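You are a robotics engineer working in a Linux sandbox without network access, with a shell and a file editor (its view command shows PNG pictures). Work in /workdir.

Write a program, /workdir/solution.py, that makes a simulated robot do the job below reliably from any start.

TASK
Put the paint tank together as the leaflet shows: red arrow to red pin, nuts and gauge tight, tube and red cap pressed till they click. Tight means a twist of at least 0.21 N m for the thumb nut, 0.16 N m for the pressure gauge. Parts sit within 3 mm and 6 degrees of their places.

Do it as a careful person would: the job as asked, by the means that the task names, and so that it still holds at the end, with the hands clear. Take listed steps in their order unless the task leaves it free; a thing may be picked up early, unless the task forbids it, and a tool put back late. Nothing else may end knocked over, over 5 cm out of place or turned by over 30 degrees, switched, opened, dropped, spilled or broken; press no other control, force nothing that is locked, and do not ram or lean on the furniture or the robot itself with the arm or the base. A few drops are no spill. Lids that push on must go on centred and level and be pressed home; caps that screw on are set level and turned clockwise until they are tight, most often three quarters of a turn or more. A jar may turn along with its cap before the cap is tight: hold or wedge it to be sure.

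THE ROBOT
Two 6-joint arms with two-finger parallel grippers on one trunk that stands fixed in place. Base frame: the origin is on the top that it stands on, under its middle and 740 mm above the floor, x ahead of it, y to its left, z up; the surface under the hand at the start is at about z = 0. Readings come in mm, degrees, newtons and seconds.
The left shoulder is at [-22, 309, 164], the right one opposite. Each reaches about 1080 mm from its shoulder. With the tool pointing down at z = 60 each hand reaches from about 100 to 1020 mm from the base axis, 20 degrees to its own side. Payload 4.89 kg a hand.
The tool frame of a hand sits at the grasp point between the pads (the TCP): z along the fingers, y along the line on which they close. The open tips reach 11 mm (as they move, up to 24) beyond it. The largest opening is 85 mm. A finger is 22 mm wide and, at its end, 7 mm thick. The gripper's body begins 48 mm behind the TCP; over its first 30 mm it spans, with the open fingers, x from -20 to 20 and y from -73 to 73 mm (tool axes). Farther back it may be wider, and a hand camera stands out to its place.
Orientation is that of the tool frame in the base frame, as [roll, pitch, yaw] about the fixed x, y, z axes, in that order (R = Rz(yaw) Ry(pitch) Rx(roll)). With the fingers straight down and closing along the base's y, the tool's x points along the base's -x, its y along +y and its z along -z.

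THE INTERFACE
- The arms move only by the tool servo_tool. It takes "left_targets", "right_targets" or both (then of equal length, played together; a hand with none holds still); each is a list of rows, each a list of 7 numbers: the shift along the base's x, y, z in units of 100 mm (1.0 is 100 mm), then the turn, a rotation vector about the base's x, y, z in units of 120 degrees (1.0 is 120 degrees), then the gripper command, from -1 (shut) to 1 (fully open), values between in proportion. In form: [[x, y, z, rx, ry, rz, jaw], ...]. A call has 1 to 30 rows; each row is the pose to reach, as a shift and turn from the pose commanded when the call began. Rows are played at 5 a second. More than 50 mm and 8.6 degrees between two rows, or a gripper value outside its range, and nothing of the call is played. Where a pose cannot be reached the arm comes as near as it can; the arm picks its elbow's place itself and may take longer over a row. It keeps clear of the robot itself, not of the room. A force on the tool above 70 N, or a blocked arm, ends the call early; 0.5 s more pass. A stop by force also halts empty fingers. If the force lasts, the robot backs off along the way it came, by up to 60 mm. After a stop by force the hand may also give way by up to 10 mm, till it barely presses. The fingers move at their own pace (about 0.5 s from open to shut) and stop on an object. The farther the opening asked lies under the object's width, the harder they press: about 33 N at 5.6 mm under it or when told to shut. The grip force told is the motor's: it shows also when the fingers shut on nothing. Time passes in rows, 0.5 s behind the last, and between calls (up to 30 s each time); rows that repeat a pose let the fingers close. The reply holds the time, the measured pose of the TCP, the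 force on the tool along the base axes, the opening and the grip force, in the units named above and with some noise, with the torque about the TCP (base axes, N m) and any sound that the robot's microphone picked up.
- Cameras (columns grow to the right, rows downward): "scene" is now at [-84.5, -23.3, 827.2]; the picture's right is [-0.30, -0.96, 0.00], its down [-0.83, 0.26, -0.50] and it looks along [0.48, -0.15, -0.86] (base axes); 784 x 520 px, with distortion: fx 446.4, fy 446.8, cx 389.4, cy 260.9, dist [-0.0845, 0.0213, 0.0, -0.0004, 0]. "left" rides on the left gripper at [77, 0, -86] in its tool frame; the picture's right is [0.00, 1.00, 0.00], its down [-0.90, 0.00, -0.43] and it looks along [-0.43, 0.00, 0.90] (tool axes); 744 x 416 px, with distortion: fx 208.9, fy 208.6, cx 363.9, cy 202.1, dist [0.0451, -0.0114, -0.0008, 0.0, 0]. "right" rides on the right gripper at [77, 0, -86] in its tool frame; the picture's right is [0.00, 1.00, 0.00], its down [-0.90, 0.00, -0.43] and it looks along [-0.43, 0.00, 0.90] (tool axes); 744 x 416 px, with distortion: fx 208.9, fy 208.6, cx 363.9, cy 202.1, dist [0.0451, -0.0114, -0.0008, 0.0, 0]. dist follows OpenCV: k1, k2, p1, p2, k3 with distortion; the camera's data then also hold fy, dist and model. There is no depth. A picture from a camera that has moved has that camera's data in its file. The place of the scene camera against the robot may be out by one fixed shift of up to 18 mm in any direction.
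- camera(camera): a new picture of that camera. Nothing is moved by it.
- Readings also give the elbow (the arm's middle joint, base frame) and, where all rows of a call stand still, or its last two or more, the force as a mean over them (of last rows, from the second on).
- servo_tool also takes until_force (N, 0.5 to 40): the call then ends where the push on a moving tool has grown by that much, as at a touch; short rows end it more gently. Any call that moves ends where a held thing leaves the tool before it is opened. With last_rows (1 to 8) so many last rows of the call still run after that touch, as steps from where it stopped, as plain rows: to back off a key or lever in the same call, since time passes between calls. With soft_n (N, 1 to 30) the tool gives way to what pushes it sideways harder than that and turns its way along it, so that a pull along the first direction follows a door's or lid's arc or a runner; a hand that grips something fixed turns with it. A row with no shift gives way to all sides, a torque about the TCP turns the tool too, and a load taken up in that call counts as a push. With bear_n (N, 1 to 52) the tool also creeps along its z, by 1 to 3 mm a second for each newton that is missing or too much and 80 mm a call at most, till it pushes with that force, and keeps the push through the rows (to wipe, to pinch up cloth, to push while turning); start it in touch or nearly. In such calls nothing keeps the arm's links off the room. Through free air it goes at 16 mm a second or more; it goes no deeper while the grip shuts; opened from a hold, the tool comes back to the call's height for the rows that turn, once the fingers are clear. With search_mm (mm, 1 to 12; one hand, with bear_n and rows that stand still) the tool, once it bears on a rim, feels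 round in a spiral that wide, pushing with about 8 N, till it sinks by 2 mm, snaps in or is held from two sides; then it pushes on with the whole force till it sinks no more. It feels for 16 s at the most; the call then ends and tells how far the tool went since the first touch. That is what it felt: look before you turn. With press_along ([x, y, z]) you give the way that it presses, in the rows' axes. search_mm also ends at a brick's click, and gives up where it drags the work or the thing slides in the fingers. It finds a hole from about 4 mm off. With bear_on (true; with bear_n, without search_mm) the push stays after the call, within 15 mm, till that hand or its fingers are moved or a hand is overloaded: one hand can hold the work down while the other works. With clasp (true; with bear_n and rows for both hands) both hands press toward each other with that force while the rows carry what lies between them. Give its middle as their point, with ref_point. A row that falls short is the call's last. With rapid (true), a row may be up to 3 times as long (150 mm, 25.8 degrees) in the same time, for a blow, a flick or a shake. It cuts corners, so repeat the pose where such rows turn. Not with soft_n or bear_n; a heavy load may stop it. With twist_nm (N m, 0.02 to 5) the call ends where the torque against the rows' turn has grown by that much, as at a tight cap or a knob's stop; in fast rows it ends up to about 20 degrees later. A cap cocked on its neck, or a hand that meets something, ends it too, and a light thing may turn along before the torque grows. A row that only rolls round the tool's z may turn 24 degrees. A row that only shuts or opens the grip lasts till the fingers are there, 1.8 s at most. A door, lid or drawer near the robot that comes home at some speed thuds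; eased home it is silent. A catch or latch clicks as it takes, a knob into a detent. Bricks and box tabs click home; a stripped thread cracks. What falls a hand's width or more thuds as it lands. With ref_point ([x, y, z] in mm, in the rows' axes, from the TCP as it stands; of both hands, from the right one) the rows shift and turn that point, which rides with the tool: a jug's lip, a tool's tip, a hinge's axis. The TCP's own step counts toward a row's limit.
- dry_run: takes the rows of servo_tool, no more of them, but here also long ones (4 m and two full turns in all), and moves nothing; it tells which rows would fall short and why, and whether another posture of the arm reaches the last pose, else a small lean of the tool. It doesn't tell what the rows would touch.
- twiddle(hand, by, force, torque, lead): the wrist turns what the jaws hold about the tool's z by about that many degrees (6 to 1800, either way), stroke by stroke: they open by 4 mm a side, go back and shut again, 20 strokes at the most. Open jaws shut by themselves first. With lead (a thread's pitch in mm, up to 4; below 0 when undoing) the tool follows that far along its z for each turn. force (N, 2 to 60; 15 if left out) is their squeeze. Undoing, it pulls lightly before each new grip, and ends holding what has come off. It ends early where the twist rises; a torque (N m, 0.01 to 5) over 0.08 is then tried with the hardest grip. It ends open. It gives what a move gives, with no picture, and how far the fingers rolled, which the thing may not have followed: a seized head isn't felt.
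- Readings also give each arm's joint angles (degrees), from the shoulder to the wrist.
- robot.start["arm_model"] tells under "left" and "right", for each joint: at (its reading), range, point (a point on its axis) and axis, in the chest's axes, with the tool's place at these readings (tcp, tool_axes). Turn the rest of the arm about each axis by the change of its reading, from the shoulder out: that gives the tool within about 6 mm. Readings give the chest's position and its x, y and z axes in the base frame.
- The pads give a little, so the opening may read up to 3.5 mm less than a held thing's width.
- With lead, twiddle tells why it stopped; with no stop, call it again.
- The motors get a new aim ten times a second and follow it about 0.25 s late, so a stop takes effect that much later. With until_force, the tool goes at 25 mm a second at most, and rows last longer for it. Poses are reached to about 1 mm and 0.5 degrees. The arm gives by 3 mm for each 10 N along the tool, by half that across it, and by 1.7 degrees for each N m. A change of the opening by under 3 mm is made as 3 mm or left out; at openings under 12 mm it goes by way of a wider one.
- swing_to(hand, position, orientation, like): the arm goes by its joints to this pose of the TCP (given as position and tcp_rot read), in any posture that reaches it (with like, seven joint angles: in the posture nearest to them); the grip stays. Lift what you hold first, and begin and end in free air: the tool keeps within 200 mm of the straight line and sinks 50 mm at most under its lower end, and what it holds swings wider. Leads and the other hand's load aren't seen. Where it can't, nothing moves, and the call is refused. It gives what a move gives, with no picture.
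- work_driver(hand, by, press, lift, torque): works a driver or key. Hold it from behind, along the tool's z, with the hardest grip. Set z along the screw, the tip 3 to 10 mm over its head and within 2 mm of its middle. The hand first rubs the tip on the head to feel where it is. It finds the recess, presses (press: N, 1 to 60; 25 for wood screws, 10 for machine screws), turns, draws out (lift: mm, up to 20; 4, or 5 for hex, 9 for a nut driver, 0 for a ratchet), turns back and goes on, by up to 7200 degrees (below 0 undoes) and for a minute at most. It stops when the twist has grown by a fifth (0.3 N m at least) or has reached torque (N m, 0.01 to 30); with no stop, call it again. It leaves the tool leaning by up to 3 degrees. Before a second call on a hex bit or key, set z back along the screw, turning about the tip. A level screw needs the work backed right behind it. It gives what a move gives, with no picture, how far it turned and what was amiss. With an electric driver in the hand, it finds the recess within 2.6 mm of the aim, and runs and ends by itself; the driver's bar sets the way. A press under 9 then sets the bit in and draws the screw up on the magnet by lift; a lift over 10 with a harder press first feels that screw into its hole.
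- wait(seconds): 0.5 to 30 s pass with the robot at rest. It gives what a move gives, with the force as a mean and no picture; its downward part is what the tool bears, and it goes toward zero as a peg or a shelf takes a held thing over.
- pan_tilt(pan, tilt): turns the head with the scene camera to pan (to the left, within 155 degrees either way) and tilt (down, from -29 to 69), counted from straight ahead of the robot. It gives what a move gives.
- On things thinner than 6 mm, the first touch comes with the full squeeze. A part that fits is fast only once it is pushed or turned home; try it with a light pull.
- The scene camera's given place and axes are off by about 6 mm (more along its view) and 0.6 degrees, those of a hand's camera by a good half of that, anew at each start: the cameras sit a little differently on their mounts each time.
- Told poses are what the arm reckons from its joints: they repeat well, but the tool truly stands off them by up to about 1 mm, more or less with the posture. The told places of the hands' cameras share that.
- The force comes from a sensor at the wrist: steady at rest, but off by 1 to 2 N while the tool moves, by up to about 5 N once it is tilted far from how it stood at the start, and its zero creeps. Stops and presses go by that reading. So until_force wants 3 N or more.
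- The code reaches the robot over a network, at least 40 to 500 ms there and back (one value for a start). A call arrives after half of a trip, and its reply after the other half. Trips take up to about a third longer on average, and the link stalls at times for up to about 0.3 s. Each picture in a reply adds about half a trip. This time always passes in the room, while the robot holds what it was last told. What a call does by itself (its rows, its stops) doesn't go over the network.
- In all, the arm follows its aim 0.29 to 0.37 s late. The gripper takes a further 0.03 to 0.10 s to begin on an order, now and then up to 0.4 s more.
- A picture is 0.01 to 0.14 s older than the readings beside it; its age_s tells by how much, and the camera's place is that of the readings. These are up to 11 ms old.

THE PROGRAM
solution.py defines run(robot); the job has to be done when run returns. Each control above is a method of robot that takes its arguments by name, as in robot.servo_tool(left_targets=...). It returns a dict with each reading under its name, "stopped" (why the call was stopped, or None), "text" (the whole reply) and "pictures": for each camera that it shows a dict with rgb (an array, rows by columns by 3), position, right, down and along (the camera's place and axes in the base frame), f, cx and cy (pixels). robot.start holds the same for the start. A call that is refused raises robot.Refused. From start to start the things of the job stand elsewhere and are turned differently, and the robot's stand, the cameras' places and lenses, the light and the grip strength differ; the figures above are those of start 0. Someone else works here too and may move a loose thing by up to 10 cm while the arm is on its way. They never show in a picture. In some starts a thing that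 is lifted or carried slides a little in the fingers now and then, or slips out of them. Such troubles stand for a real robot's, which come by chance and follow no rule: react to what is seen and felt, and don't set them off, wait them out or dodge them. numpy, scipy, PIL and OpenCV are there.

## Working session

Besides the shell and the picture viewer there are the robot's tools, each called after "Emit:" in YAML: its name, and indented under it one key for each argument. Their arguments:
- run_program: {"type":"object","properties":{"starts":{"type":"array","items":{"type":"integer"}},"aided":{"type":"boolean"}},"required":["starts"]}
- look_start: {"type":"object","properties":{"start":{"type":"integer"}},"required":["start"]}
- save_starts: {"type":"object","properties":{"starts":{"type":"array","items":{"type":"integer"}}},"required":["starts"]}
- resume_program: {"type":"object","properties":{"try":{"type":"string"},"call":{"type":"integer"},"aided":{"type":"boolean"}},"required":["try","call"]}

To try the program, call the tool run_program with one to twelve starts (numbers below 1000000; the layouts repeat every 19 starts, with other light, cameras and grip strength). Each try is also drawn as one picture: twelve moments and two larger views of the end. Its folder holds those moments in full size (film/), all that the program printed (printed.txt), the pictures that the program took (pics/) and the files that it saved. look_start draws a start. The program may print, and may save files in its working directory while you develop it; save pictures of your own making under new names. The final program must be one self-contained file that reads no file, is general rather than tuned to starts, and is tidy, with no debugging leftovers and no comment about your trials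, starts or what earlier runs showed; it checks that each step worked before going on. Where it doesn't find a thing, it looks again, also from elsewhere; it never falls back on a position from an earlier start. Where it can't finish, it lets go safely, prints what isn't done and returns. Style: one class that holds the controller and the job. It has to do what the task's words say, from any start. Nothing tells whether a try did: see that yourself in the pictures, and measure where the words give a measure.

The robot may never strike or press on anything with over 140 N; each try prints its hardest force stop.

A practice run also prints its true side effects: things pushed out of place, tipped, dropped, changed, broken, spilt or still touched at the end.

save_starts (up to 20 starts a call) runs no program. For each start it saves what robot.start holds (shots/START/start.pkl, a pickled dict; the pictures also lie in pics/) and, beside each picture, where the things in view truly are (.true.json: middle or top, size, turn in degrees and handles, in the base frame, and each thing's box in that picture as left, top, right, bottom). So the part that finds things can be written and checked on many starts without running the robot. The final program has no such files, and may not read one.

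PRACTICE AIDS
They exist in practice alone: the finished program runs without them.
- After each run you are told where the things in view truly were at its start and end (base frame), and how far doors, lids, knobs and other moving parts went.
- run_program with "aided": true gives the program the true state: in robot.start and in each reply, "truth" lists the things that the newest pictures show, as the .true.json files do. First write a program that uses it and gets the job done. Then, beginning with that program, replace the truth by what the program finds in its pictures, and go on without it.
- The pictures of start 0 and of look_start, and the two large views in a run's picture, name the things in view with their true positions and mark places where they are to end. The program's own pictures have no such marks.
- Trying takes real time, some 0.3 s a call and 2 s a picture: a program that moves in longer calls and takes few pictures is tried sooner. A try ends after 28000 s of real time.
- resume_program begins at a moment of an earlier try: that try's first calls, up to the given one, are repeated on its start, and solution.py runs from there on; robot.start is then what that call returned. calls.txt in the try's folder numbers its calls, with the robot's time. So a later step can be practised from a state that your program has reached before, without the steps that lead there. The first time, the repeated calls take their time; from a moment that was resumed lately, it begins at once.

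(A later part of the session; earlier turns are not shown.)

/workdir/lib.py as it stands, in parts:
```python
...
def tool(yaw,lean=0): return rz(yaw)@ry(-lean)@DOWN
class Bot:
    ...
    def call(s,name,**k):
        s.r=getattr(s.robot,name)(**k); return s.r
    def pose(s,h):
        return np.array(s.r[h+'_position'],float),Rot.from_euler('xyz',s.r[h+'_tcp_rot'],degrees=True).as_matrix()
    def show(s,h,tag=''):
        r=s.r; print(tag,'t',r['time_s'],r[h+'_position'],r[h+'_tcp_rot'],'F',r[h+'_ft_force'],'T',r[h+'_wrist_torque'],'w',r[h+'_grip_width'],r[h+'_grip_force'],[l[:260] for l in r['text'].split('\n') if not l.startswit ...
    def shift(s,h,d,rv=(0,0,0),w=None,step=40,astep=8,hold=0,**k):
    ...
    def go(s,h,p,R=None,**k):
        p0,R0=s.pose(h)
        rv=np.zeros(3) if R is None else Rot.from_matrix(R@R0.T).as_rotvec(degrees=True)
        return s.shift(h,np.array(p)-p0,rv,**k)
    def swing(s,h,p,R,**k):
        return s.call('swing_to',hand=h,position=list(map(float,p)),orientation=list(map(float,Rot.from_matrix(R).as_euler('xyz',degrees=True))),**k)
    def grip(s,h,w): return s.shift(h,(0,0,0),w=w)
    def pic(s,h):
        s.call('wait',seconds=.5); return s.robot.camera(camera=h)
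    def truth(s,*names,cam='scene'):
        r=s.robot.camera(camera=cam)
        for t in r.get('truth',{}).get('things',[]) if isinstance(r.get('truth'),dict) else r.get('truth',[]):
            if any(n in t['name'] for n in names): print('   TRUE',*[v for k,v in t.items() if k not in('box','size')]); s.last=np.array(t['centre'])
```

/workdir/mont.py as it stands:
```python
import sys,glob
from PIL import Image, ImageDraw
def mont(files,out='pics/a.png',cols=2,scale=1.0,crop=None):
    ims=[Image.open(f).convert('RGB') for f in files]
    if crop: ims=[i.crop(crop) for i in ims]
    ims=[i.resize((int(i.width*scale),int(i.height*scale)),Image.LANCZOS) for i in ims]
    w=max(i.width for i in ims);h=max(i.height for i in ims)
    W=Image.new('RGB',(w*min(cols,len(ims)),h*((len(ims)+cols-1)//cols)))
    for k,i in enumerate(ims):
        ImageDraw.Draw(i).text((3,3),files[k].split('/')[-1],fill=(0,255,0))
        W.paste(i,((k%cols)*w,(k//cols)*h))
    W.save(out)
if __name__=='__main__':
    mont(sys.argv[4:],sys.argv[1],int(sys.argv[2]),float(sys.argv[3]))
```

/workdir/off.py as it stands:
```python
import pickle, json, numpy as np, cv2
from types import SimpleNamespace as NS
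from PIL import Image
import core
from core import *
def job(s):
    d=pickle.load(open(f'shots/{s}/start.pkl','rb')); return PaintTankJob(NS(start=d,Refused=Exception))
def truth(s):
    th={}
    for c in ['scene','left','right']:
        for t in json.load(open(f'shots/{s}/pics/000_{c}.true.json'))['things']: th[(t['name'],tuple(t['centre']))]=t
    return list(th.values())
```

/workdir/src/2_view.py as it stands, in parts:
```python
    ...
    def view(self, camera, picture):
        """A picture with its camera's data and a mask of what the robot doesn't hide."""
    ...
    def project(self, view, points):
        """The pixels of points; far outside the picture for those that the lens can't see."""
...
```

View /workdir/pics/a.png

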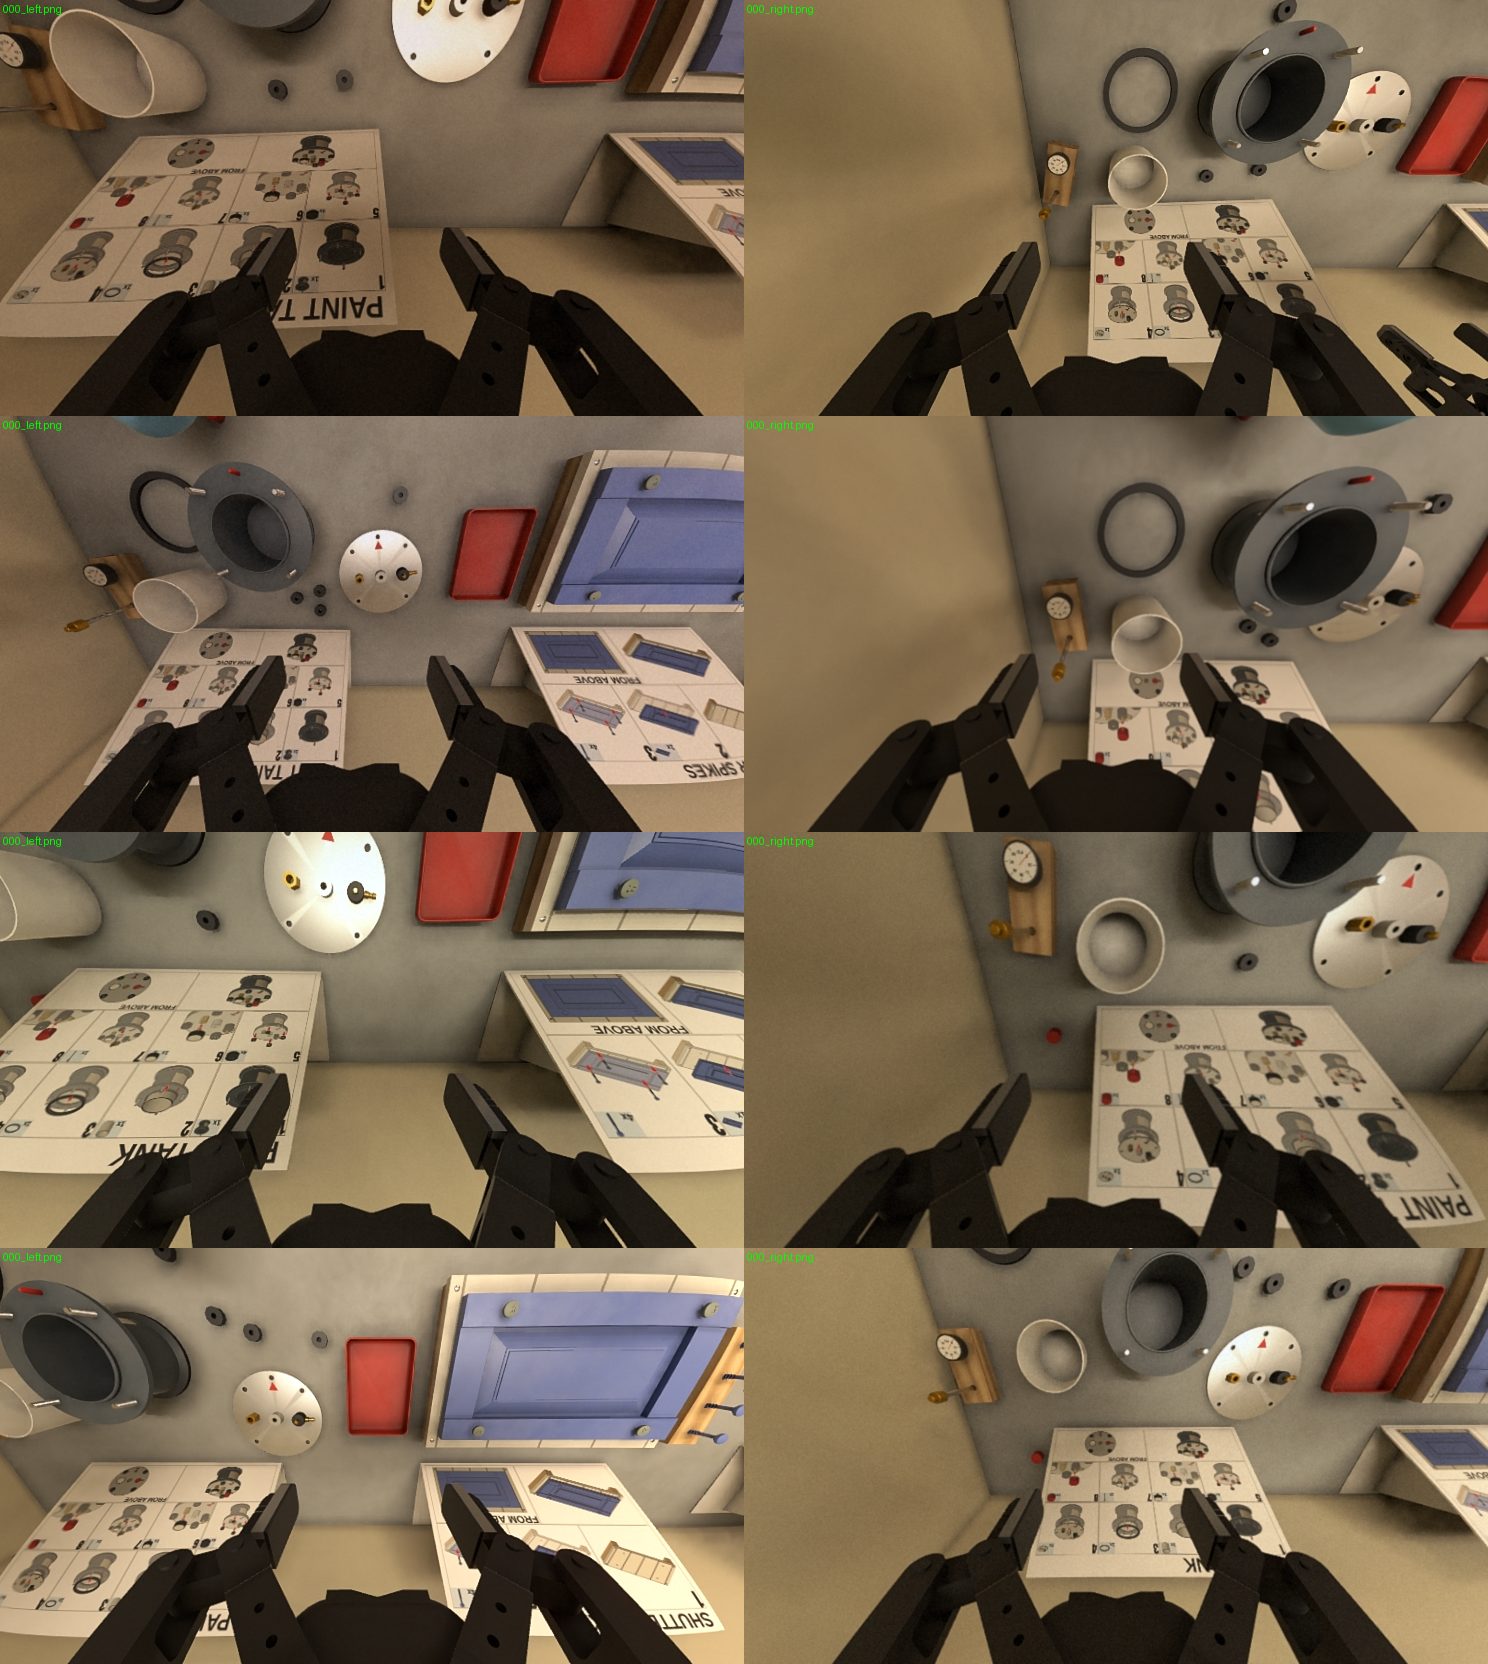

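```bash
cd /workdir; ls runs/012_start0 runs/013_start0 runs/012_start0/pics; cat runs/012_start0/printed.txt | cut -c1-330 | head -60; cat runs/012_start0/solution.py 2>/dev/null | head -70
```

```text
runs/012_start0:
calls.txt
film
film.png
pics
printed.txt
solution.py

runs/012_start0/pics:
156_right.json
156_right.png
161_right.json
161_right.png
164_right.json
164_right.png
167_right.json
167_right.png
169_right.json
169_right.png
172_left.json
172_left.png
175_left.json
175_left.png
177_left.json
177_left.png
180_left.json
180_left.png
198_right.json
198_right.png
202_right.json
202_right.png
205_right.json
205_right.png
210_right.json
210_right.png
213_right.json
213_right.png
216_right.json
216_right.png
229_right.json
229_right.png
248_right.json
248_right.png

runs/013_start0:
calls.txt
film
film.png
pics
printed.txt
solution.py
tube grip t 407.4 [540.2, -467.7, 153.2] [179.9, -22.2, -90.0] F [0.6, 0.2, 1.7] T [0.09, 0.06, -0.02] w 17.6 32.7 []
   TRUE pickup tube [540.0, -475.0, 77.0] -112.0 0 [4.0, 150.0]
STOP stopped in row 5 (right hand): the held thing left the tool; the commanded pose is now the measured one
   TRUE pickup tube [541.0, -474.0, 77.0] -116.0 0 [4.0, 150.0]
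   TRUE pickup tube [541.0, -474.0, 77.0] -116.0 0 [4.0, 150.0]
tube down t 420.2 [327.1, -137.0, 275.2] [180.0, -22.2, -90.0] F [0.4, -0.2, 1.3] T [0.15, 0.05, -0.01] w 0.0 26.9 []
   TRUE pickup tube [541.0, -474.0, 77.0] -116.0 0 [4.0, 150.0]
STOP stopped in row 23 (right hand): the force on the tool changed by as much as was asked; 
tube down t 425.4 [328.0, -137.1, 172.5] [180.0, -22.1, -90.0] F [1.0, 0.1, 1.4] T [0.21, 0.07, -0.02] w 0.0 26.2 []
   TRUE pickup tube [541.0, -474.0, 77.0] -116.0 0 [4.0, 150.0]
   TRUE pickup tube [541.0, -474.0, 77.0] -116.0 0 [4.0, 150.0]
touch t 433.7 [327.4, -143.9, 179.7] [-179.9, -0.3, -90.0] F [0.2, 0.2, 1.1] T [-0.03, 0.03, 0.01] w 0.0 26.3 []
press t 435.0 [327.5, -144.0, 177.6] [-179.9, -0.3, -90.0] F [0.3, 0.3, 0.5] T [-0.05, 0.05, 0.02] w 0.0 25.9 []
press t 436.3 [327.5, -143.9, 175.7] [-179.9, -0.3, -90.0] F [0.3, 0.6, 0.6] T [-0.08, 0.06, 0.02] w 0.0 26.5 []
press t 437.6 [327.6, -143.9, 173.6] [-179.9, -0.3, -90.0] F [-0.1, 0.3, 0.5] T [-0.04, 0.0, 0.02] w 0.0 26.1 []
press t 438.9 [327.7, -143.9, 171.6] [-179.9, -0.3, -90.0] F [0.3, -0.1, 0.5] T [0.02, 0.04, 0.01] w 0.0 26.4 []
press t 440.2 [327.4, -144.0, 170.2] [-179.9, -0.3, -90.0] F [0.2, -0.6, 2.7] T [0.03, 0.04, 0.02] w 0.0 23.0 []
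press t 441.5 [327.4, -144.0, 170.1] [-179.8, -0.3, -90.0] F [-0.7, -0.9, 6.4] T [0.01, 0.04, 0.03] w 0.0 23.0 []
press t 442.8 [327.5, -144.0, 170.1] [-179.8, -0.3, -90.0] F [-1.9, -1.8, 11.7] T [0.02, 0.09, 0.0] w 0.0 22.9 []
press t 444.1 [327.5, -144.0, 170.0] [-179.9, -0.3, -90.0] F [-3.2, -2.5, 16.9] T [-0.01, 0.13, 0.02] w 0.0 23.1 []
press t 445.4 [327.5, -144.0, 170.0] [-179.8, -0.3, -90.0] F [-5.0, -3.3, 23.1] T [-0.04, 0.17, 0.02] w 0.0 23.2 []
press t 446.7 [327.6, -144.0, 170.0] [-179.8, -0.3, -90.0] F [-5.5, -3.9, 26.7] T [-0.04, 0.21, 0.02] w 0.0 22.5 []
press t 448.0 [327.6, -144.0, 170.0] [-179.8, -0.3, -90.0] F [-6.7, -4.4, 32.5] T [-0.08, 0.26, 0.01] w 0.0 22.9 []
press t 449.3 [327.6, -144.0, 170.0] [-179.8, -0.3, -90.0] F [-8.4, -5.1, 38.6] T [-0.11, 0.28, 0.01] w 0.0 22.9 []
   TRUE pickup tube [541.0, -474.0, 77.0] -116.0 0 [4.0, 150.0]
cap grip t 459.3 [248.6, -471.5, 28.2] [-179.9, -35.2, -135.2] F [0.0, 0.1, 1.4] T [0.1, -0.03, 0.01] w 28.1 32.7 []
   TRUE regulator cap [241.0, -479.0, 10.0] -131.0 0 [0.0, 20.0]
   TRUE regulator cap [327.0, -97.0, 182.0] -86.0 0 [172.0, 192.0]
STOP stopped in row 9 (right hand): the force on the tool changed by as much as was asked; 
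cap down t 468.1 [327.4, -85.9, 188.8] [180.0, -34.7, -89.9] F [1.0, 0.0, 2.2] T [0.22, 0.08, -0.05] w 28.1 32.8 []
   TRUE regulator cap [327.0, -97.0, 170.0] -86.0 0 [160.0, 180.0]
   TRUE regulator cap [182.0, -200.0, 14.0] 91.0 90 [-4.0, 31.0]
STOP stopped in row 12 (right hand): the force on the tool changed by as much as was asked; 
touch t 475.5 [327.5, -96.7, 184.0] [179.8, -0.1, -89.9] F [0.6, 0.0, 1.2] T [-0.02, 0.03, 0.02] w 0.0 25.7 []
press t 476.8 [327.5, -96.7, 184.0] [179.9, -0.1, -89.9] F [-0.7, -0.4, 5.5] T [-0.07, 0.04, 0.02] w 0.0 25.9 []
press t 478.1 [327.5, -96.7, 183.9] [179.9, -0.1, -89.9] F [-1.9, -1.6, 11.1] T [-0.06, 0.06, 0.02] w 0.0 25.9 []
press t 479.4 [327.6, -96.7, 183.9] [-180.0, -0.1, -89.9] F [-3.0, -2.3, 16.2] T [-0.09, 0.1, 0.0] w 0.0 22.5 []
press t 480.7 [327.6, -96.7, 183.8] [-180.0, -0.2, -89.9] F [-4.3, -3.0, 21.2] T [-0.15, 0.11, 0.01] w 0.0 23.0 []
press t 482.0 [327.6, -96.6, 183.8] [-180.0, -0.2, -89.9] F [-5.4, -3.4, 26.5] T [-0.23, 0.15, 0.01] w 0.0 23.0 []
press t 483.3 [327.6, -96.6, 183.8] [-179.9, -0.2, -89.9] F [-6.5, -4.3, 31.3] T [-0.22, 0.17, -0.02] w 0.0 23.2 []
press t 484.6 [327.6, -96.6, 183.7] [-179.9, -0.3, -89.9] F [-7.8, -4.9, 36.8] T [-0.27, 0.17, -0.02] w 0.0 22.8 []
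press t 485.9 [327.6, -96.6, 183.7] [-179.9, -0.3, -89.9] F [-9.0, -5.6, 41.9] T [-0.3, 0.17, -0.03] w 0.0 22.9 []
press t 487.2 [327.7, -96.5, 183.7] [-179.8, -0.3, -89.9] F [-9.7, -6.6, 46.7] T [-0.3, 0.23, -0.01] w 0.0 23.3 []
   TRUE regulator cap [182.0, -201.0, 14.0] 91.0 90 [-4.0, 31.0]
nut t 494.1 [273.5, -91.0, 154.8] [-179.6, 0.0, -135.2] F [6.0, -7.3, 2.4] T [-0.11, 0.0, -0.02] w 27.6 32.5 []
   turn -139.0 [-0.14, -0.03, 0.08] 27.2 []
   turn -143.0 [-0.08, -0.12, 0.18] 26.8 []
   turn -146.8 [-0.22, -0.08, 0.23] 26.4 []
   turn -150.7 [-0.07, -0.08, 0.23] 26.8 []
   turn -154.7 [-0.23, -0.07, 0.22] 26.8 []
   turn -158.8 [-0.45, -0.06, 0.3] 26.8 []
   turn -162.7 [-0.09, 0.02, 0.2] 26.8 []
   turn -166.6 [0.0, -0.1, 0.27] 27.2 []
   turn -170.9 [-0.14, -0.1, 0.28] 27.2 []
   turn -174.7 [-0.21, -0.09, 0.31] 27.6 []
   turn -178.7 [-0.37, -0.01, 0.3] 27.6 []
   turn 177.4 [-0.15, 0.0, 0.21] 28.1 []
   turn 173.1 [-0.3, 0.08, 0.23] 28.1 []
   turn 169.0 [-0.04, -0.01, 0.19] 28.1 []
   TRUE tank cover [327.0, -146.0, 141.0] -91.0 1 [119.0, 162.0]
import sys; sys.path.insert(0,'/workdir')
from lib import *
def run(robot):
    b=Bot(robot); h='right'
    b.shift(h,(0,0,70))
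    R=tool(90,-22); z=R[:,2]
    g=np.array([540.4,-475,135.])-z*19
    b.go(h,(440,-380,260),R,w=40); b.go(h,g-z*45); b.pic(h); b.go(h,g,step=10)
    b.grip(h,0); b.show(h,'tube grip'); b.truth('tube',cam=h)
    b.shift(h,(0,0,50),step=10); b.go(h,(440,-380,330)); b.truth('tube',cam=h)
    boss=np.array([327.2,-144,146.])
    b.go(h,boss+(0,0,131+15)-z*19); b.truth('tube',cam=h)
    b.swing('left',(400,-60,215),tool(-130,60)); b.pic('left')
    b.shift(h,(0,0,-35),step=2,until_force=3); b.show(h,'tube down'); b.truth('tube',cam='left')
    if b.r['stopped']:
        b.shift(h,(0,0,0),hold=5,bear_n=4,search_mm=3,press_along=[0,0,-1]); b.show(h,'search'); b.truth('tube',cam='left')
    b.shift(h,(0,0,-130),step=5,until_force=5); b.show(h,'tube down'); b.truth('tube',cam='left')
    b.grip(h,36); b.shift(h,-z*50); b.truth('tube',cam='left')
    b.go('left',(400,50,280))
    b.go(h,(boss[0],boss[1],240),tool(90),w=0); b.shift(h,(0,0,-60),step=5,until_force=4); b.show(h,'touch')
    for i in range(12):
        b.shift(h,(0,0,-2),hold=2); b.show(h,'press')
        if 'click' in b.r['text'] or b.r[h+'_ft_force'][2]>45: break
    b.shift(h,(0,0,80),w=45); b.truth('tube',cam=h)
    R=tool(45,-35); z=R[:,2]; g=np.array([241,-479,13.])-z*19
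    b.go(h,(330,-380,260),R); b.go(h,g-z*60); b.pic(h); b.go(h,g,step=10); b.grip(h,0); b.show(h,'cap grip'); b.truth('cap',cam=h)
    b.go(h,g-z*80+(0,0,20)); b.go(h,(330,-380,260)); R=tool(90,-35); z=R[:,2]
    stem=boss+(0,47.5,14); b.go(h,stem+(0,0,60)-z*19,R); b.go(h,stem+(0,0,25)-z*19,R); b.truth('cap',cam=h)
    b.shift(h,(0,0,-35),step=2,until_force=4); b.show(h,'cap down'); b.truth('cap',cam=h)
    b.grip(h,45); b.shift(h,-z*50); b.truth('cap',cam=h)
    b.go(h,(stem[0],stem[1],240),tool(90),w=0); b.shift(h,(0,0,-60),step=5,until_force=4); b.show(h,'touch')
    for i in range(12):
        b.shift(h,(0,0,-2),hold=2); b.show(h,'press')
        if 'click' in b.r['text'] or b.r[h+'_ft_force'][2]>45: break
    b.shift(h,(0,0,80),w=42); b.truth('cap',cam=h)
    b.go(h,(271.3,-89.7,250),tool(45)); b.go(h,(271.3,-89.7,154),step=15); b.grip(h,0); b.show(h,'nut')
    for i in range(14):
        b.shift(h,(0,0,0),rv=(0,0,-4),hold=2); print('   turn',b.r[h+'_tcp_rot'][2],b.r[h+'_wrist_torque'],b.r[h+'_grip_width'],[l for l in b.r['text'].split('\n') if 'heard' in l])
    b.truth('nut','tank',cam=h)
```

```bash
cd /workdir; cat > solution.py <<'EOF'
import sys; sys.path.insert(0,'/workdir')
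from lib import *
def run(robot):
    b=Bot(robot); h='right'
    b.shift(h,(0,0,70))
    R=tool(90,-22); z=R[:,2]
    g=np.array([540.4,-475,135.])-z*13
    b.go(h,(440,-380,260),R,w=40); b.go(h,g+(0,0,50)); b.pic(h); b.go(h,g,step=10); b.pic(h)
    b.grip(h,0); b.show(h,'tube grip'); b.truth('tube',cam=h)
    b.shift(h,(0,0,50),step=10); b.truth('tube',cam=h); b.go(h,(440,-380,330)); b.truth('tube',cam=h)
    boss=np.array([327.2,-144.3,146.])
    b.go(h,boss+(0,0,131+45)-z*13); b.pic(h); b.go(h,boss+(0,0,131+6)-z*13); b.call('wait',seconds=.5); b.truth('tube','cover',cam=h)
    b.swing('left',(400,-60,215),tool(-130,60)); b.pic('left')
    p0=b.pose(h)[0]
    for d in [(0,0),(0,1.5),(0,-1.5),(1.5,0),(-1.5,0),(0,3),(0,-3)]:
        b.go(h,p0+(*d,0))
        b.shift(h,(0,0,-14),step=1.5,until_force=3); b.show(h,'peck %s'%(d,)); b.truth('tube',cam='left')
        if not b.r['stopped'] and b.pose(h)[0][2]<p0[2]-11: break
        b.go(h,p0+(*d,0))
    b.pic(h)
    b.shift(h,(0,0,-130),step=5,until_force=5); b.show(h,'tube down'); b.truth('tube',cam='left'); b.pic(h)
    b.grip(h,36); b.shift(h,(0,0,60)); b.truth('tube',cam='left'); b.pic(h)
    b.go('left',(400,50,280))
    b.go(h,(boss[0],boss[1],250),tool(90),w=40); b.pic(h); b.grip(h,0); b.shift(h,(0,0,-80),step=5,until_force=4); b.show(h,'touch')
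    for i in range(14):
        b.shift(h,(0,0,-2),hold=2); b.show(h,'press')
        if 'heard' in b.r['text'] or b.r[h+'_ft_force'][2]>48: break
    b.shift(h,(0,0,80),w=45); b.call('wait',seconds=.5); b.truth('tube','cover',cam=h)
EOF
```

```text
(no output)
```

Emit:
resume_program:
  try: "runs/011_start0"
  call: 125
  aided: true

```text
start 0: the program ran to its end; ended at 452 s after 50 calls; force stops 0; side effects: none; picture: runs/014_start0/film.png
truly, at the start (base frame, mm): tank liner middle [452.0, -336.0, 51.0], turned -94.0 degrees; rubber gasket middle [298.0, -346.0, 4.0], turned -95.0 degrees; tank cover middle [416.0, 100.0, 20.0], turned 95.0 degrees; thumb nut middle [118.0, -73.0, 8.0], turned -32.0 degrees; thumb nut middle [221.0, 14.0, 8.0], turned 167.0 degrees; thumb nut middle [281.0, 128.0, 8.0], turned -12.0 degrees; thumb nut middle [281.0, -5.0, 8.0], turned -165.0 degrees; pressure gauge middle [476.0, -448.0, 49.0], turned -113.0 degrees; pickup tube middle [541.0, -475.0, 77.0], turned -113.0 degrees; regulator cap middle [241.0, -479.0, 10.0], turned -131.0 degrees; paint tank middle [328.0, -145.0, 71.0], turned -90.0 degrees; fitting block middle [508.0, -461.0, 20.0], turned -113.0 degrees; leaflet middle [645.0, -176.0, 133.0], turned -89.0 degrees
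truly, at the end (base frame, mm): tank cover middle [327.0, -144.0, 140.0], turned -90.0 degrees; thumb nut middle [118.0, -73.0, 8.0], turned -32.0 degrees; thumb nut middle [221.0, 14.0, 8.0], turned 167.0 degrees; thumb nut middle [271.0, -90.0, 134.0], turned -37.0 degrees; thumb nut middle [281.0, -5.0, 8.0], turned -165.0 degrees; pressure gauge middle [327.0, -191.0, 157.0], turned -103.0 degrees; pickup tube middle [327.0, -144.0, 98.0], turned -116.0 degrees; regulator cap middle [241.0, -479.0, 10.0], turned -131.0 degrees; paint tank middle [327.0, -146.0, 71.0], turned -90.0 degrees; red scrap tray middle [378.0, 285.0, 14.0], turned -90.0 degrees; leaflet middle [645.0, -176.0, 133.0], turned -89.0 degrees; fitting block middle [508.0, -461.0, 20.0], turned -113.0 degrees
tube grip t 408.9 [540.6, -469.9, 147.8] [179.8, -22.2, -89.9] F [0.6, -0.3, 1.4] T [0.14, 0.09, -0.03] w 18.0 32.4 []
   TRUE pickup tube [540.0, -475.0, 77.0] -112.0 0 [4.0, 150.0]
   TRUE pickup tube [541.0, -475.0, 127.0] -113.0 0 [54.0, 200.0]
   TRUE pickup tube [440.0, -385.0, 259.0] -113.0 0 [186.0, 332.0]
   TRUE tank cover [327.0, -144.0, 140.0] -90.0 0 [120.0, 161.0]
   TRUE pickup tube [327.0, -144.0, 223.0] -115.0 0 [150.0, 297.0]
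peck (0, 0) t 424.6 [327.9, -139.2, 281.7] [179.9, -22.2, -89.9] F [0.4, 0.0, 0.9] T [0.14, 0.04, 0.0] w 17.6 33.2 []
   TRUE pickup tube [327.0, -144.0, 210.0] -115.0 0 [137.0, 283.0]
STOP stopped in row 24 (right hand): the force on the tool changed by as much as was asked; 
tube down t 431.3 [327.5, -138.7, 172.3] [179.8, -22.1, -89.9] F [-1.5, 1.3, 2.0] T [0.17, 0.08, -0.01] w 17.6 32.9 []
   TRUE pickup tube [327.0, -144.0, 101.0] -115.0 0 [28.0, 174.0]
   TRUE pickup tube [327.0, -144.0, 99.0] -116.0 0 [26.0, 172.0]
STOP stopped in row 13 (right hand): the force on the tool changed by as much as was asked; 
touch t 444.6 [327.1, -144.3, 195.8] [180.0, 0.2, -90.0] F [0.1, -0.3, 2.1] T [0.01, 0.02, 0.02] w 0.0 22.2 []
press t 445.9 [327.1, -144.3, 195.6] [-179.9, 0.2, -90.0] F [-0.4, -0.5, 5.6] T [-0.01, 0.03, 0.02] w 0.0 23.2 []
press t 447.2 [327.3, -144.2, 195.4] [-179.9, 0.2, -90.0] F [-1.4, -1.0, 11.0] T [-0.04, 0.07, 0.02] w 0.0 22.7 []
press t 448.5 [327.8, -144.0, 195.1] [-179.9, 0.2, -90.0] F [-1.8, -1.2, 16.0] T [-0.05, 0.15, 0.02] w 0.0 23.3 []
press t 449.8 [327.0, -144.7, 194.5] [-179.9, 0.2, -90.0] F [-4.0, -2.1, 19.4] T [-0.08, 0.1, 0.02] w 0.0 23.4 ['heard: snap']
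   TRUE tank cover [327.0, -144.0, 140.0] -90.0 0 [120.0, 161.0]
   TRUE pickup tube [327.0, -144.0, 98.0] -116.0 0 [24.0, 171.0]
```

```bash
cd /workdir
python3 -c "
from mont import mont
import glob
f=sorted(glob.glob('runs/014_start0/pics/*.png')); print(f)
mont([f[i] for i in (0,1,3,5,6,8,11,14)],'pics/a.png',2,1.0)
"
```

```text
['runs/014_start0/pics/150_right.png', 'runs/014_start0/pics/155_right.png', 'runs/014_start0/pics/158_right.png', 'runs/014_start0/pics/160_right.png', 'runs/014_start0/pics/162_right.png', 'runs/014_start0/pics/164_right.png', 'runs/014_start0/pics/167_right.png', 'runs/014_start0/pics/170_right.png', 'runs/014_start0/pics/174_left.png', 'runs/014_start0/pics/177_left.png', 'runs/014_start0/pics/179_right.png', 'runs/014_start0/pics/181_left.png', 'runs/014_start0/pics/183_right.png', 'runs/014_start0/pics/186_left.png', 'runs/014_start0/pics/188_right.png', 'runs/014_start0/pics/193_right.png', 'runs/014_start0/pics/202_right.png']
```

View /workdir/pics/a.png

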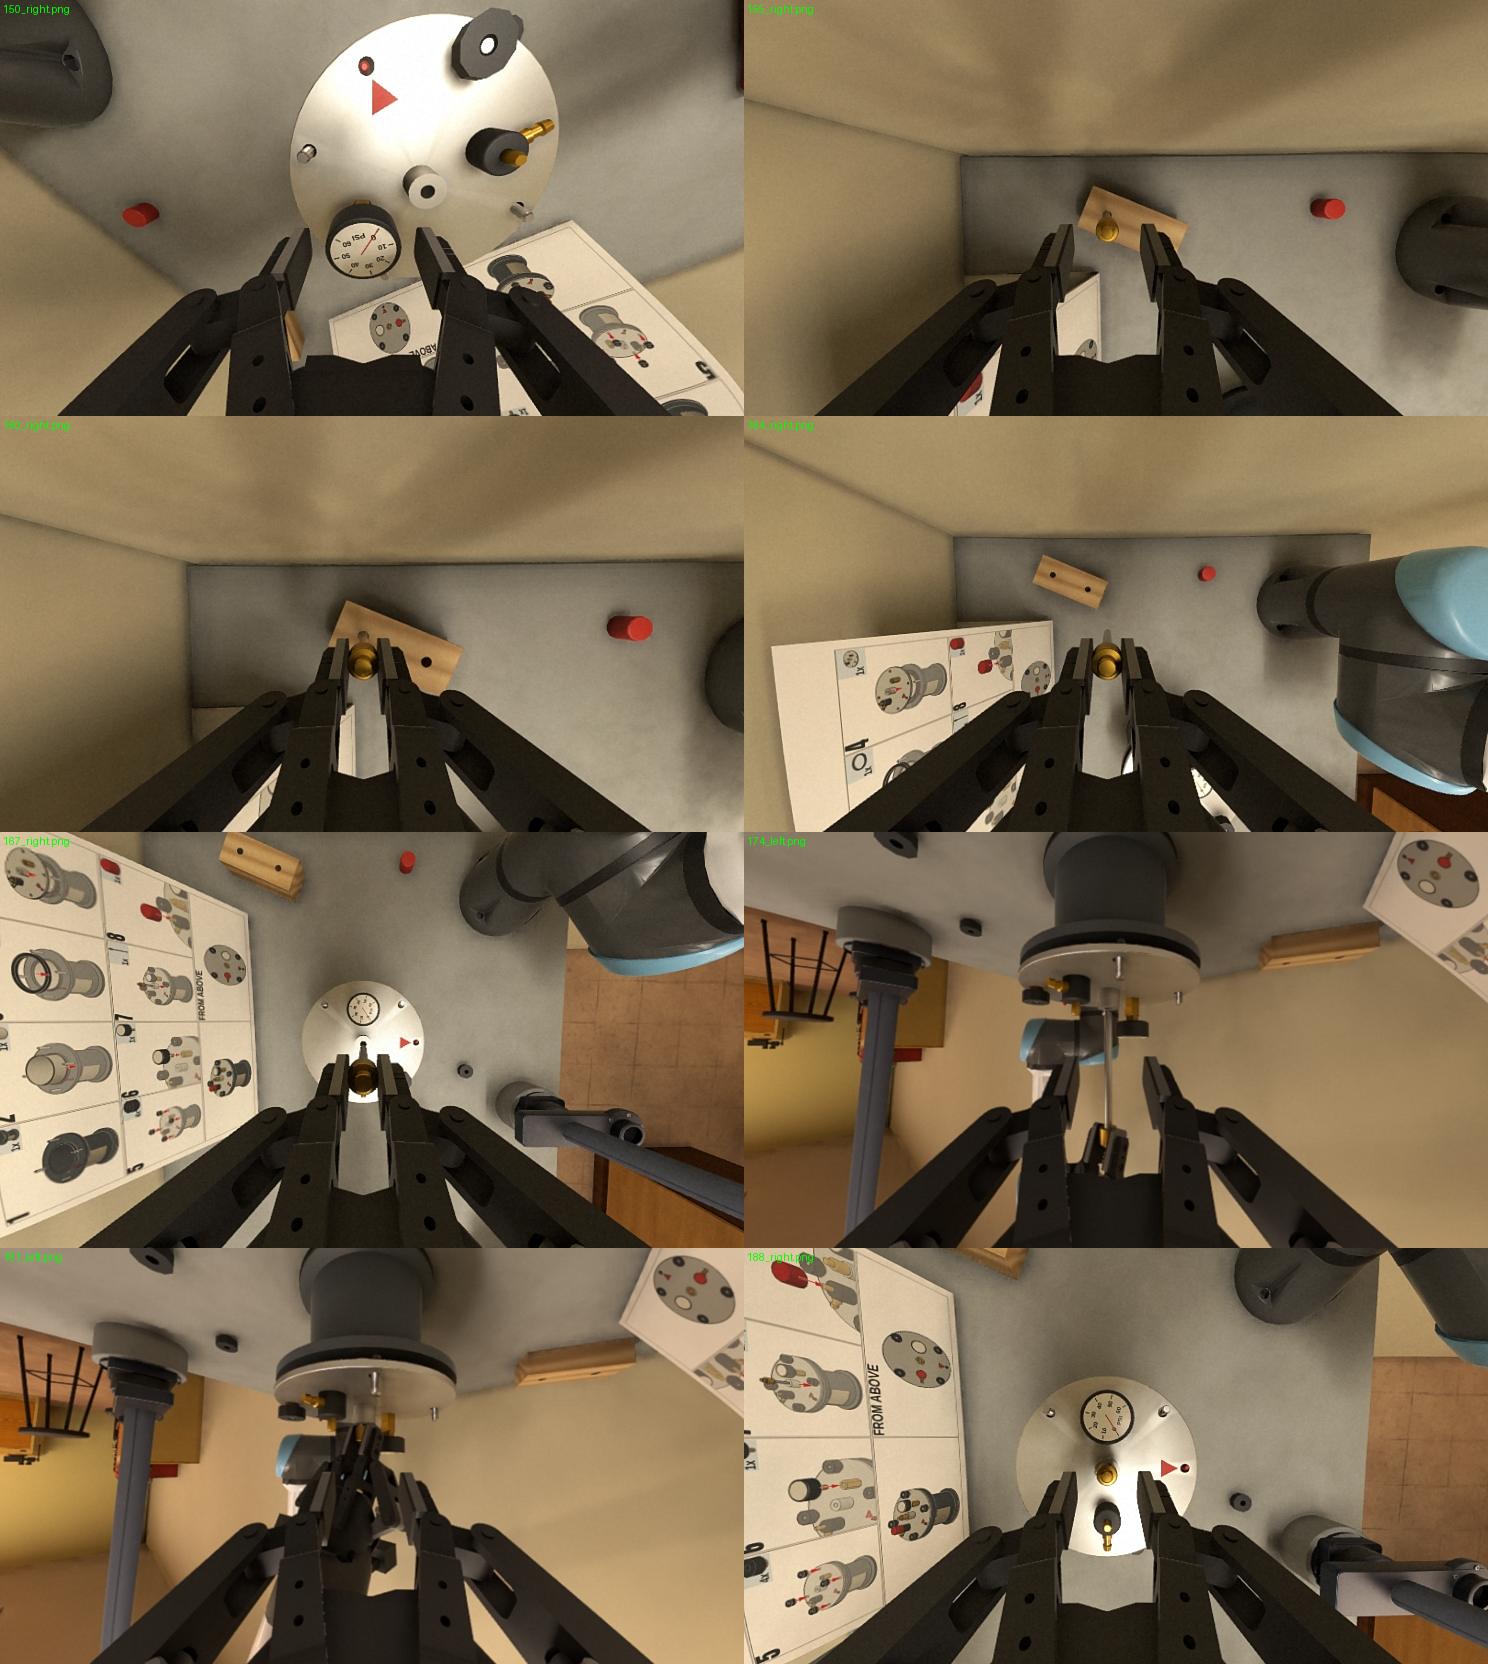

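```bash
cd /workdir; python3 -c "
from mont import mont
import glob
f=sorted(glob.glob('runs/00[4-9]_start0/pics/*[tf].png'))+sorted(glob.glob('runs/01[013]_start0/pics/*[tf].png')); print(len(f))
from PIL import Image, ImageDraw
ims=[]
W=Image.new('RGB',(8*248,((len(f)+7)//8)*139))
for k,n in enumerate(f):
    i=Image.open(n).convert('RGB').resize((248,139)); ImageDraw.Draw(i).text((2,2),n[5:8]+'/'+n.split('/')[-1][:-4],fill=(0,255,0)); W.paste(i,((k%8)*248,(k//8)*139))
W.save('pics/a.png')
"
```

```text
104
```

View /workdir/pics/a.png

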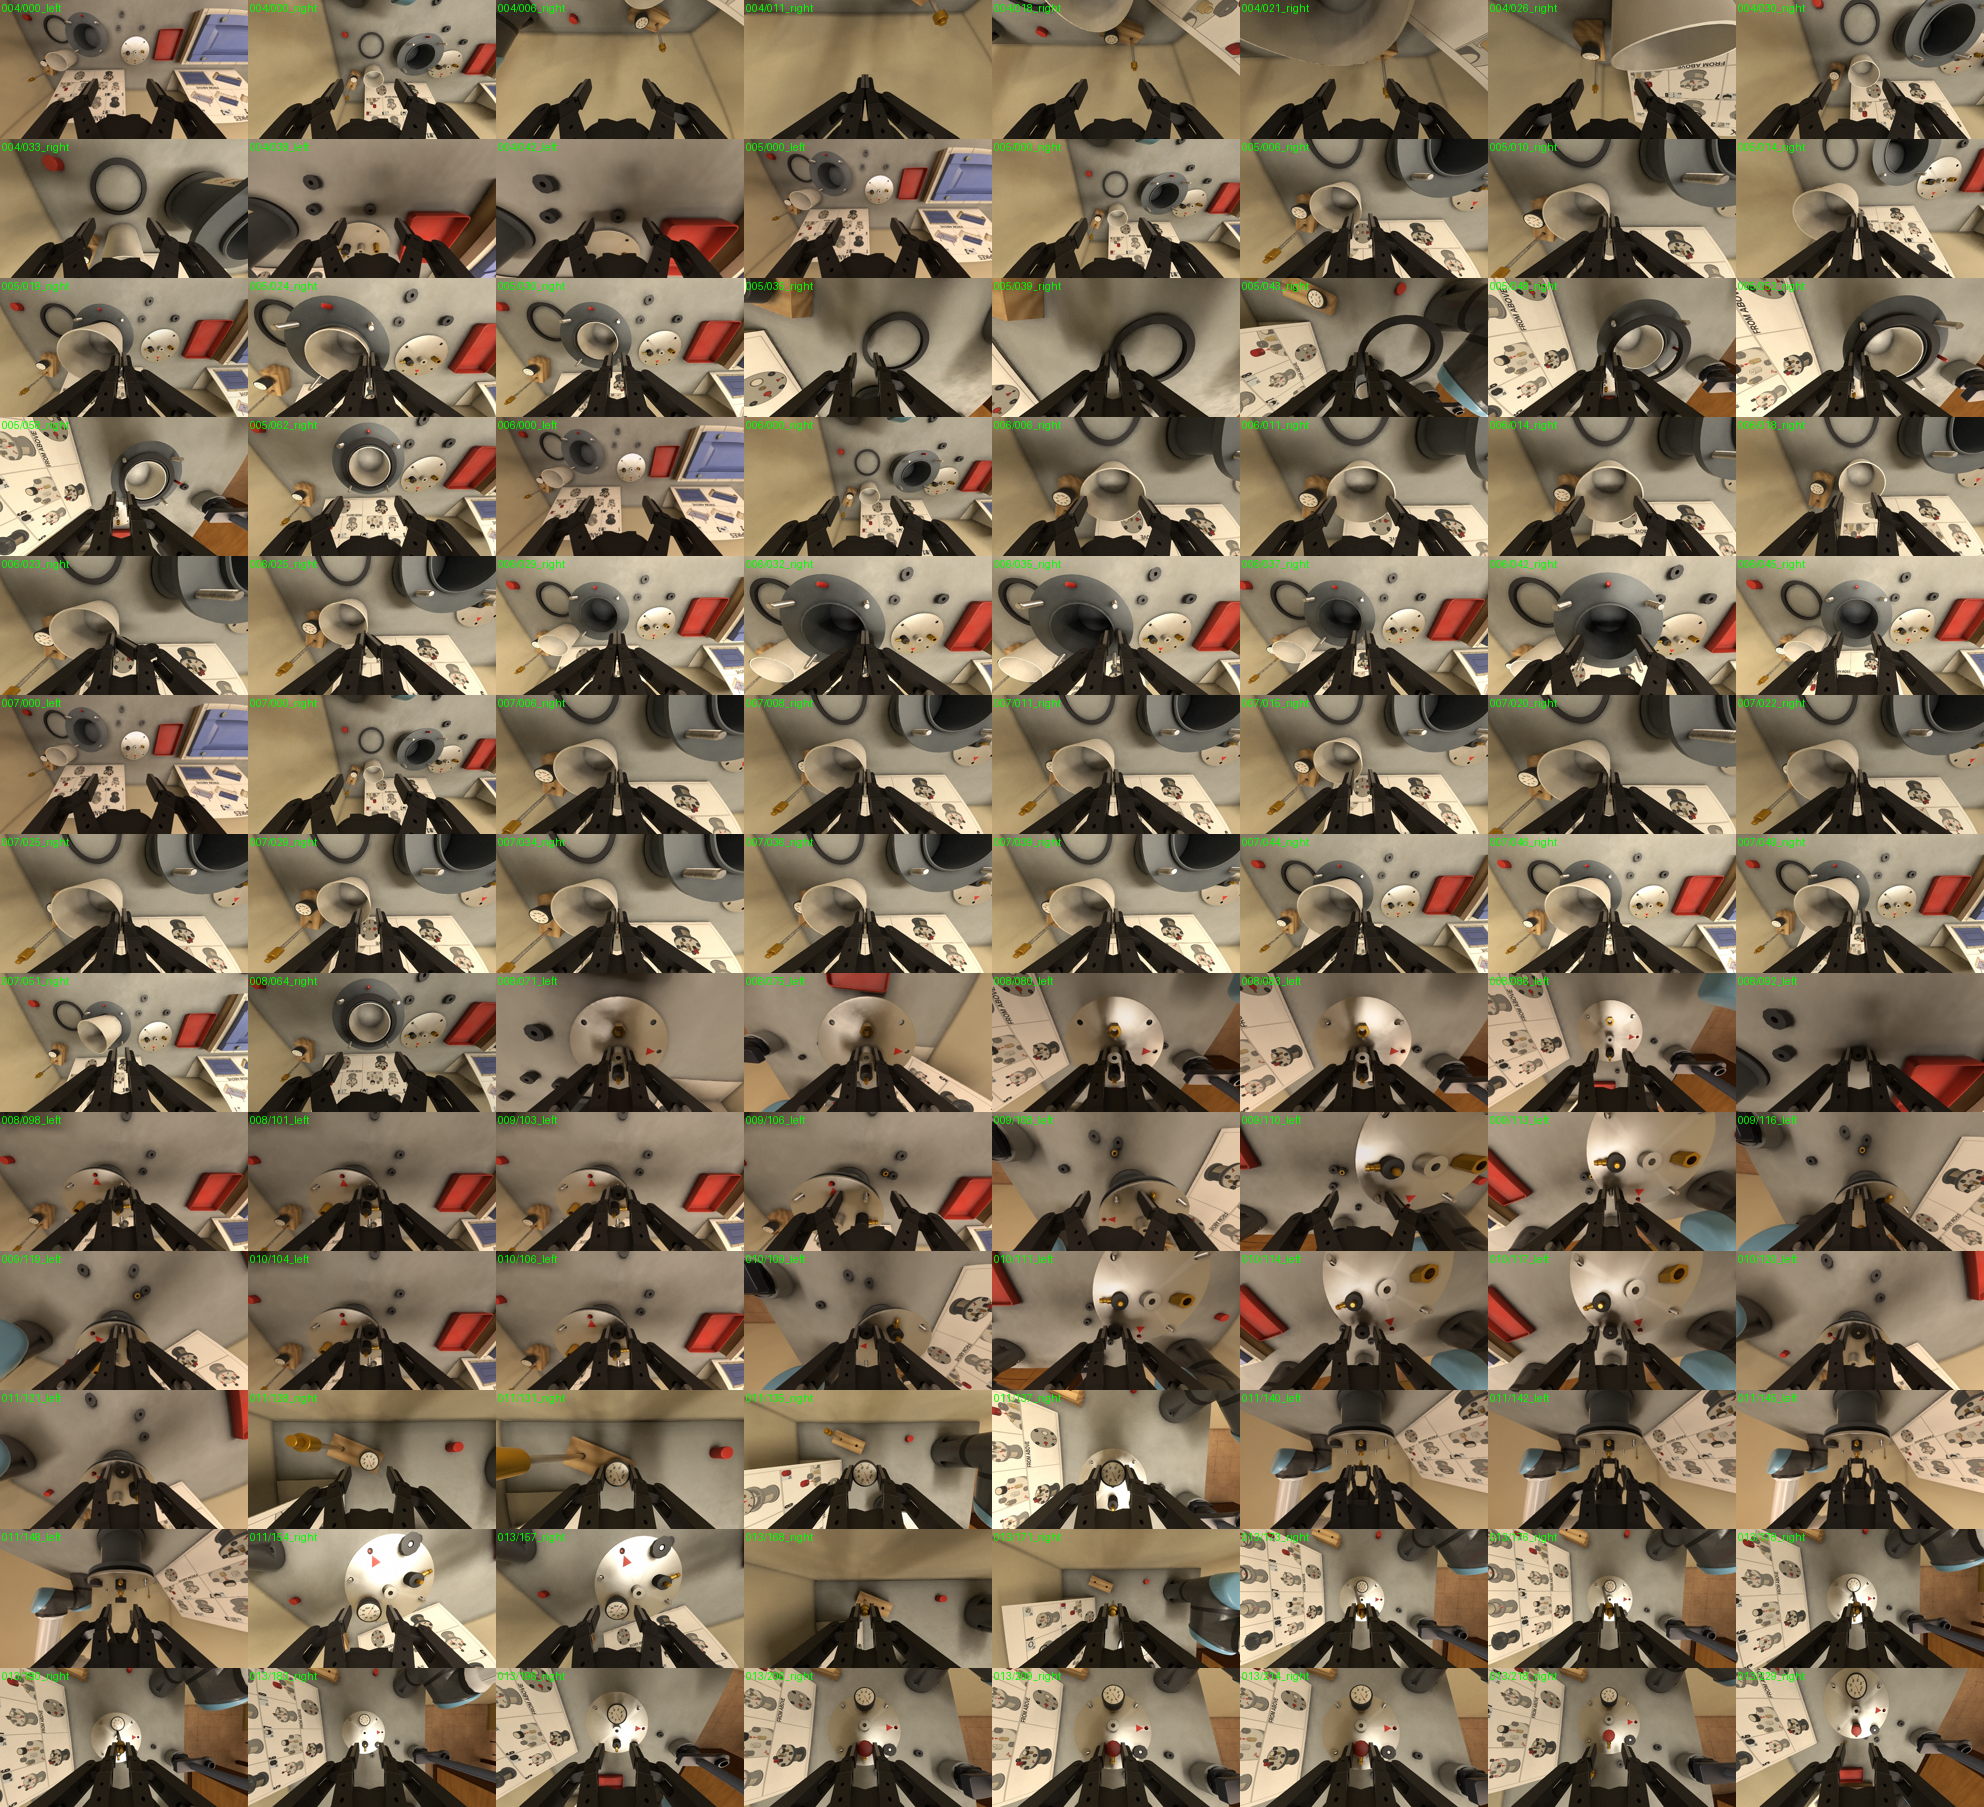

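```bash
cd /workdir; python3 - <<'EOF'
from off import *
J=job(0)
print(J.reply.keys()); print(J.reply['pictures']['left'].keys())
# ortho views of several things in several starts
out=[]
for s in (0,2,5,6,9,13):
    J=job(s); T=truth(s); row=[]
    for name,z,cam,half in (('paint tank',112,'right',110),('paint tank',112,'left',110),('liner',102,'right',70),('gasket',8,'right',80),('cover',6,'left',100),('nut',16,'left',28),('gauge',67,'right',35),('tube',144,'right',28),('cap',20,'right',28)):
        t=[t for t in T if name in t['name']]
        if not t: row.append(np.zeros((200,200,3),np.uint8)); continue
        v=J.view(cam,J.reply['pictures'][cam]); c=t[0]['centre']
        a=np.linspace(-half,half,200); X,Y=np.meshgrid(c[0]-a,c[1]-a,indexing='ij')
        px=J.project(v,np.stack([X,Y,0*X+z],-1)).astype(np.float32)
        row.append(cv2.remap(J.reply['pictures'][cam]['rgb'],px[...,0],px[...,1],cv2.INTER_CUBIC))
    out.append(np.hstack(row))
Image.fromarray(np.vstack(out)).save('pics/a.png')
EOF
```

```text
dict_keys(['stopped', 'text', 'time_s', 'left_position', 'left_tcp_rot', 'left_ft_force', 'left_wrist_torque', 'left_grip_width', 'left_grip_force', 'left_joint angles', 'left_elbow', 'right_position', 'right_tcp_rot', 'right_ft_force', 'right_wrist_torque', 'right_grip_width', 'right_grip_force', 'right_joint angles', 'right_elbow', 'chest position', 'chest axes', 'head pan, tilt', 'pictures', 'arm_model'])
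dict_keys(['position', 'right', 'down', 'along', 'f', 'cx', 'cy', 'fy', 'dist', 'model', 'age_s', 'rgb'])
```

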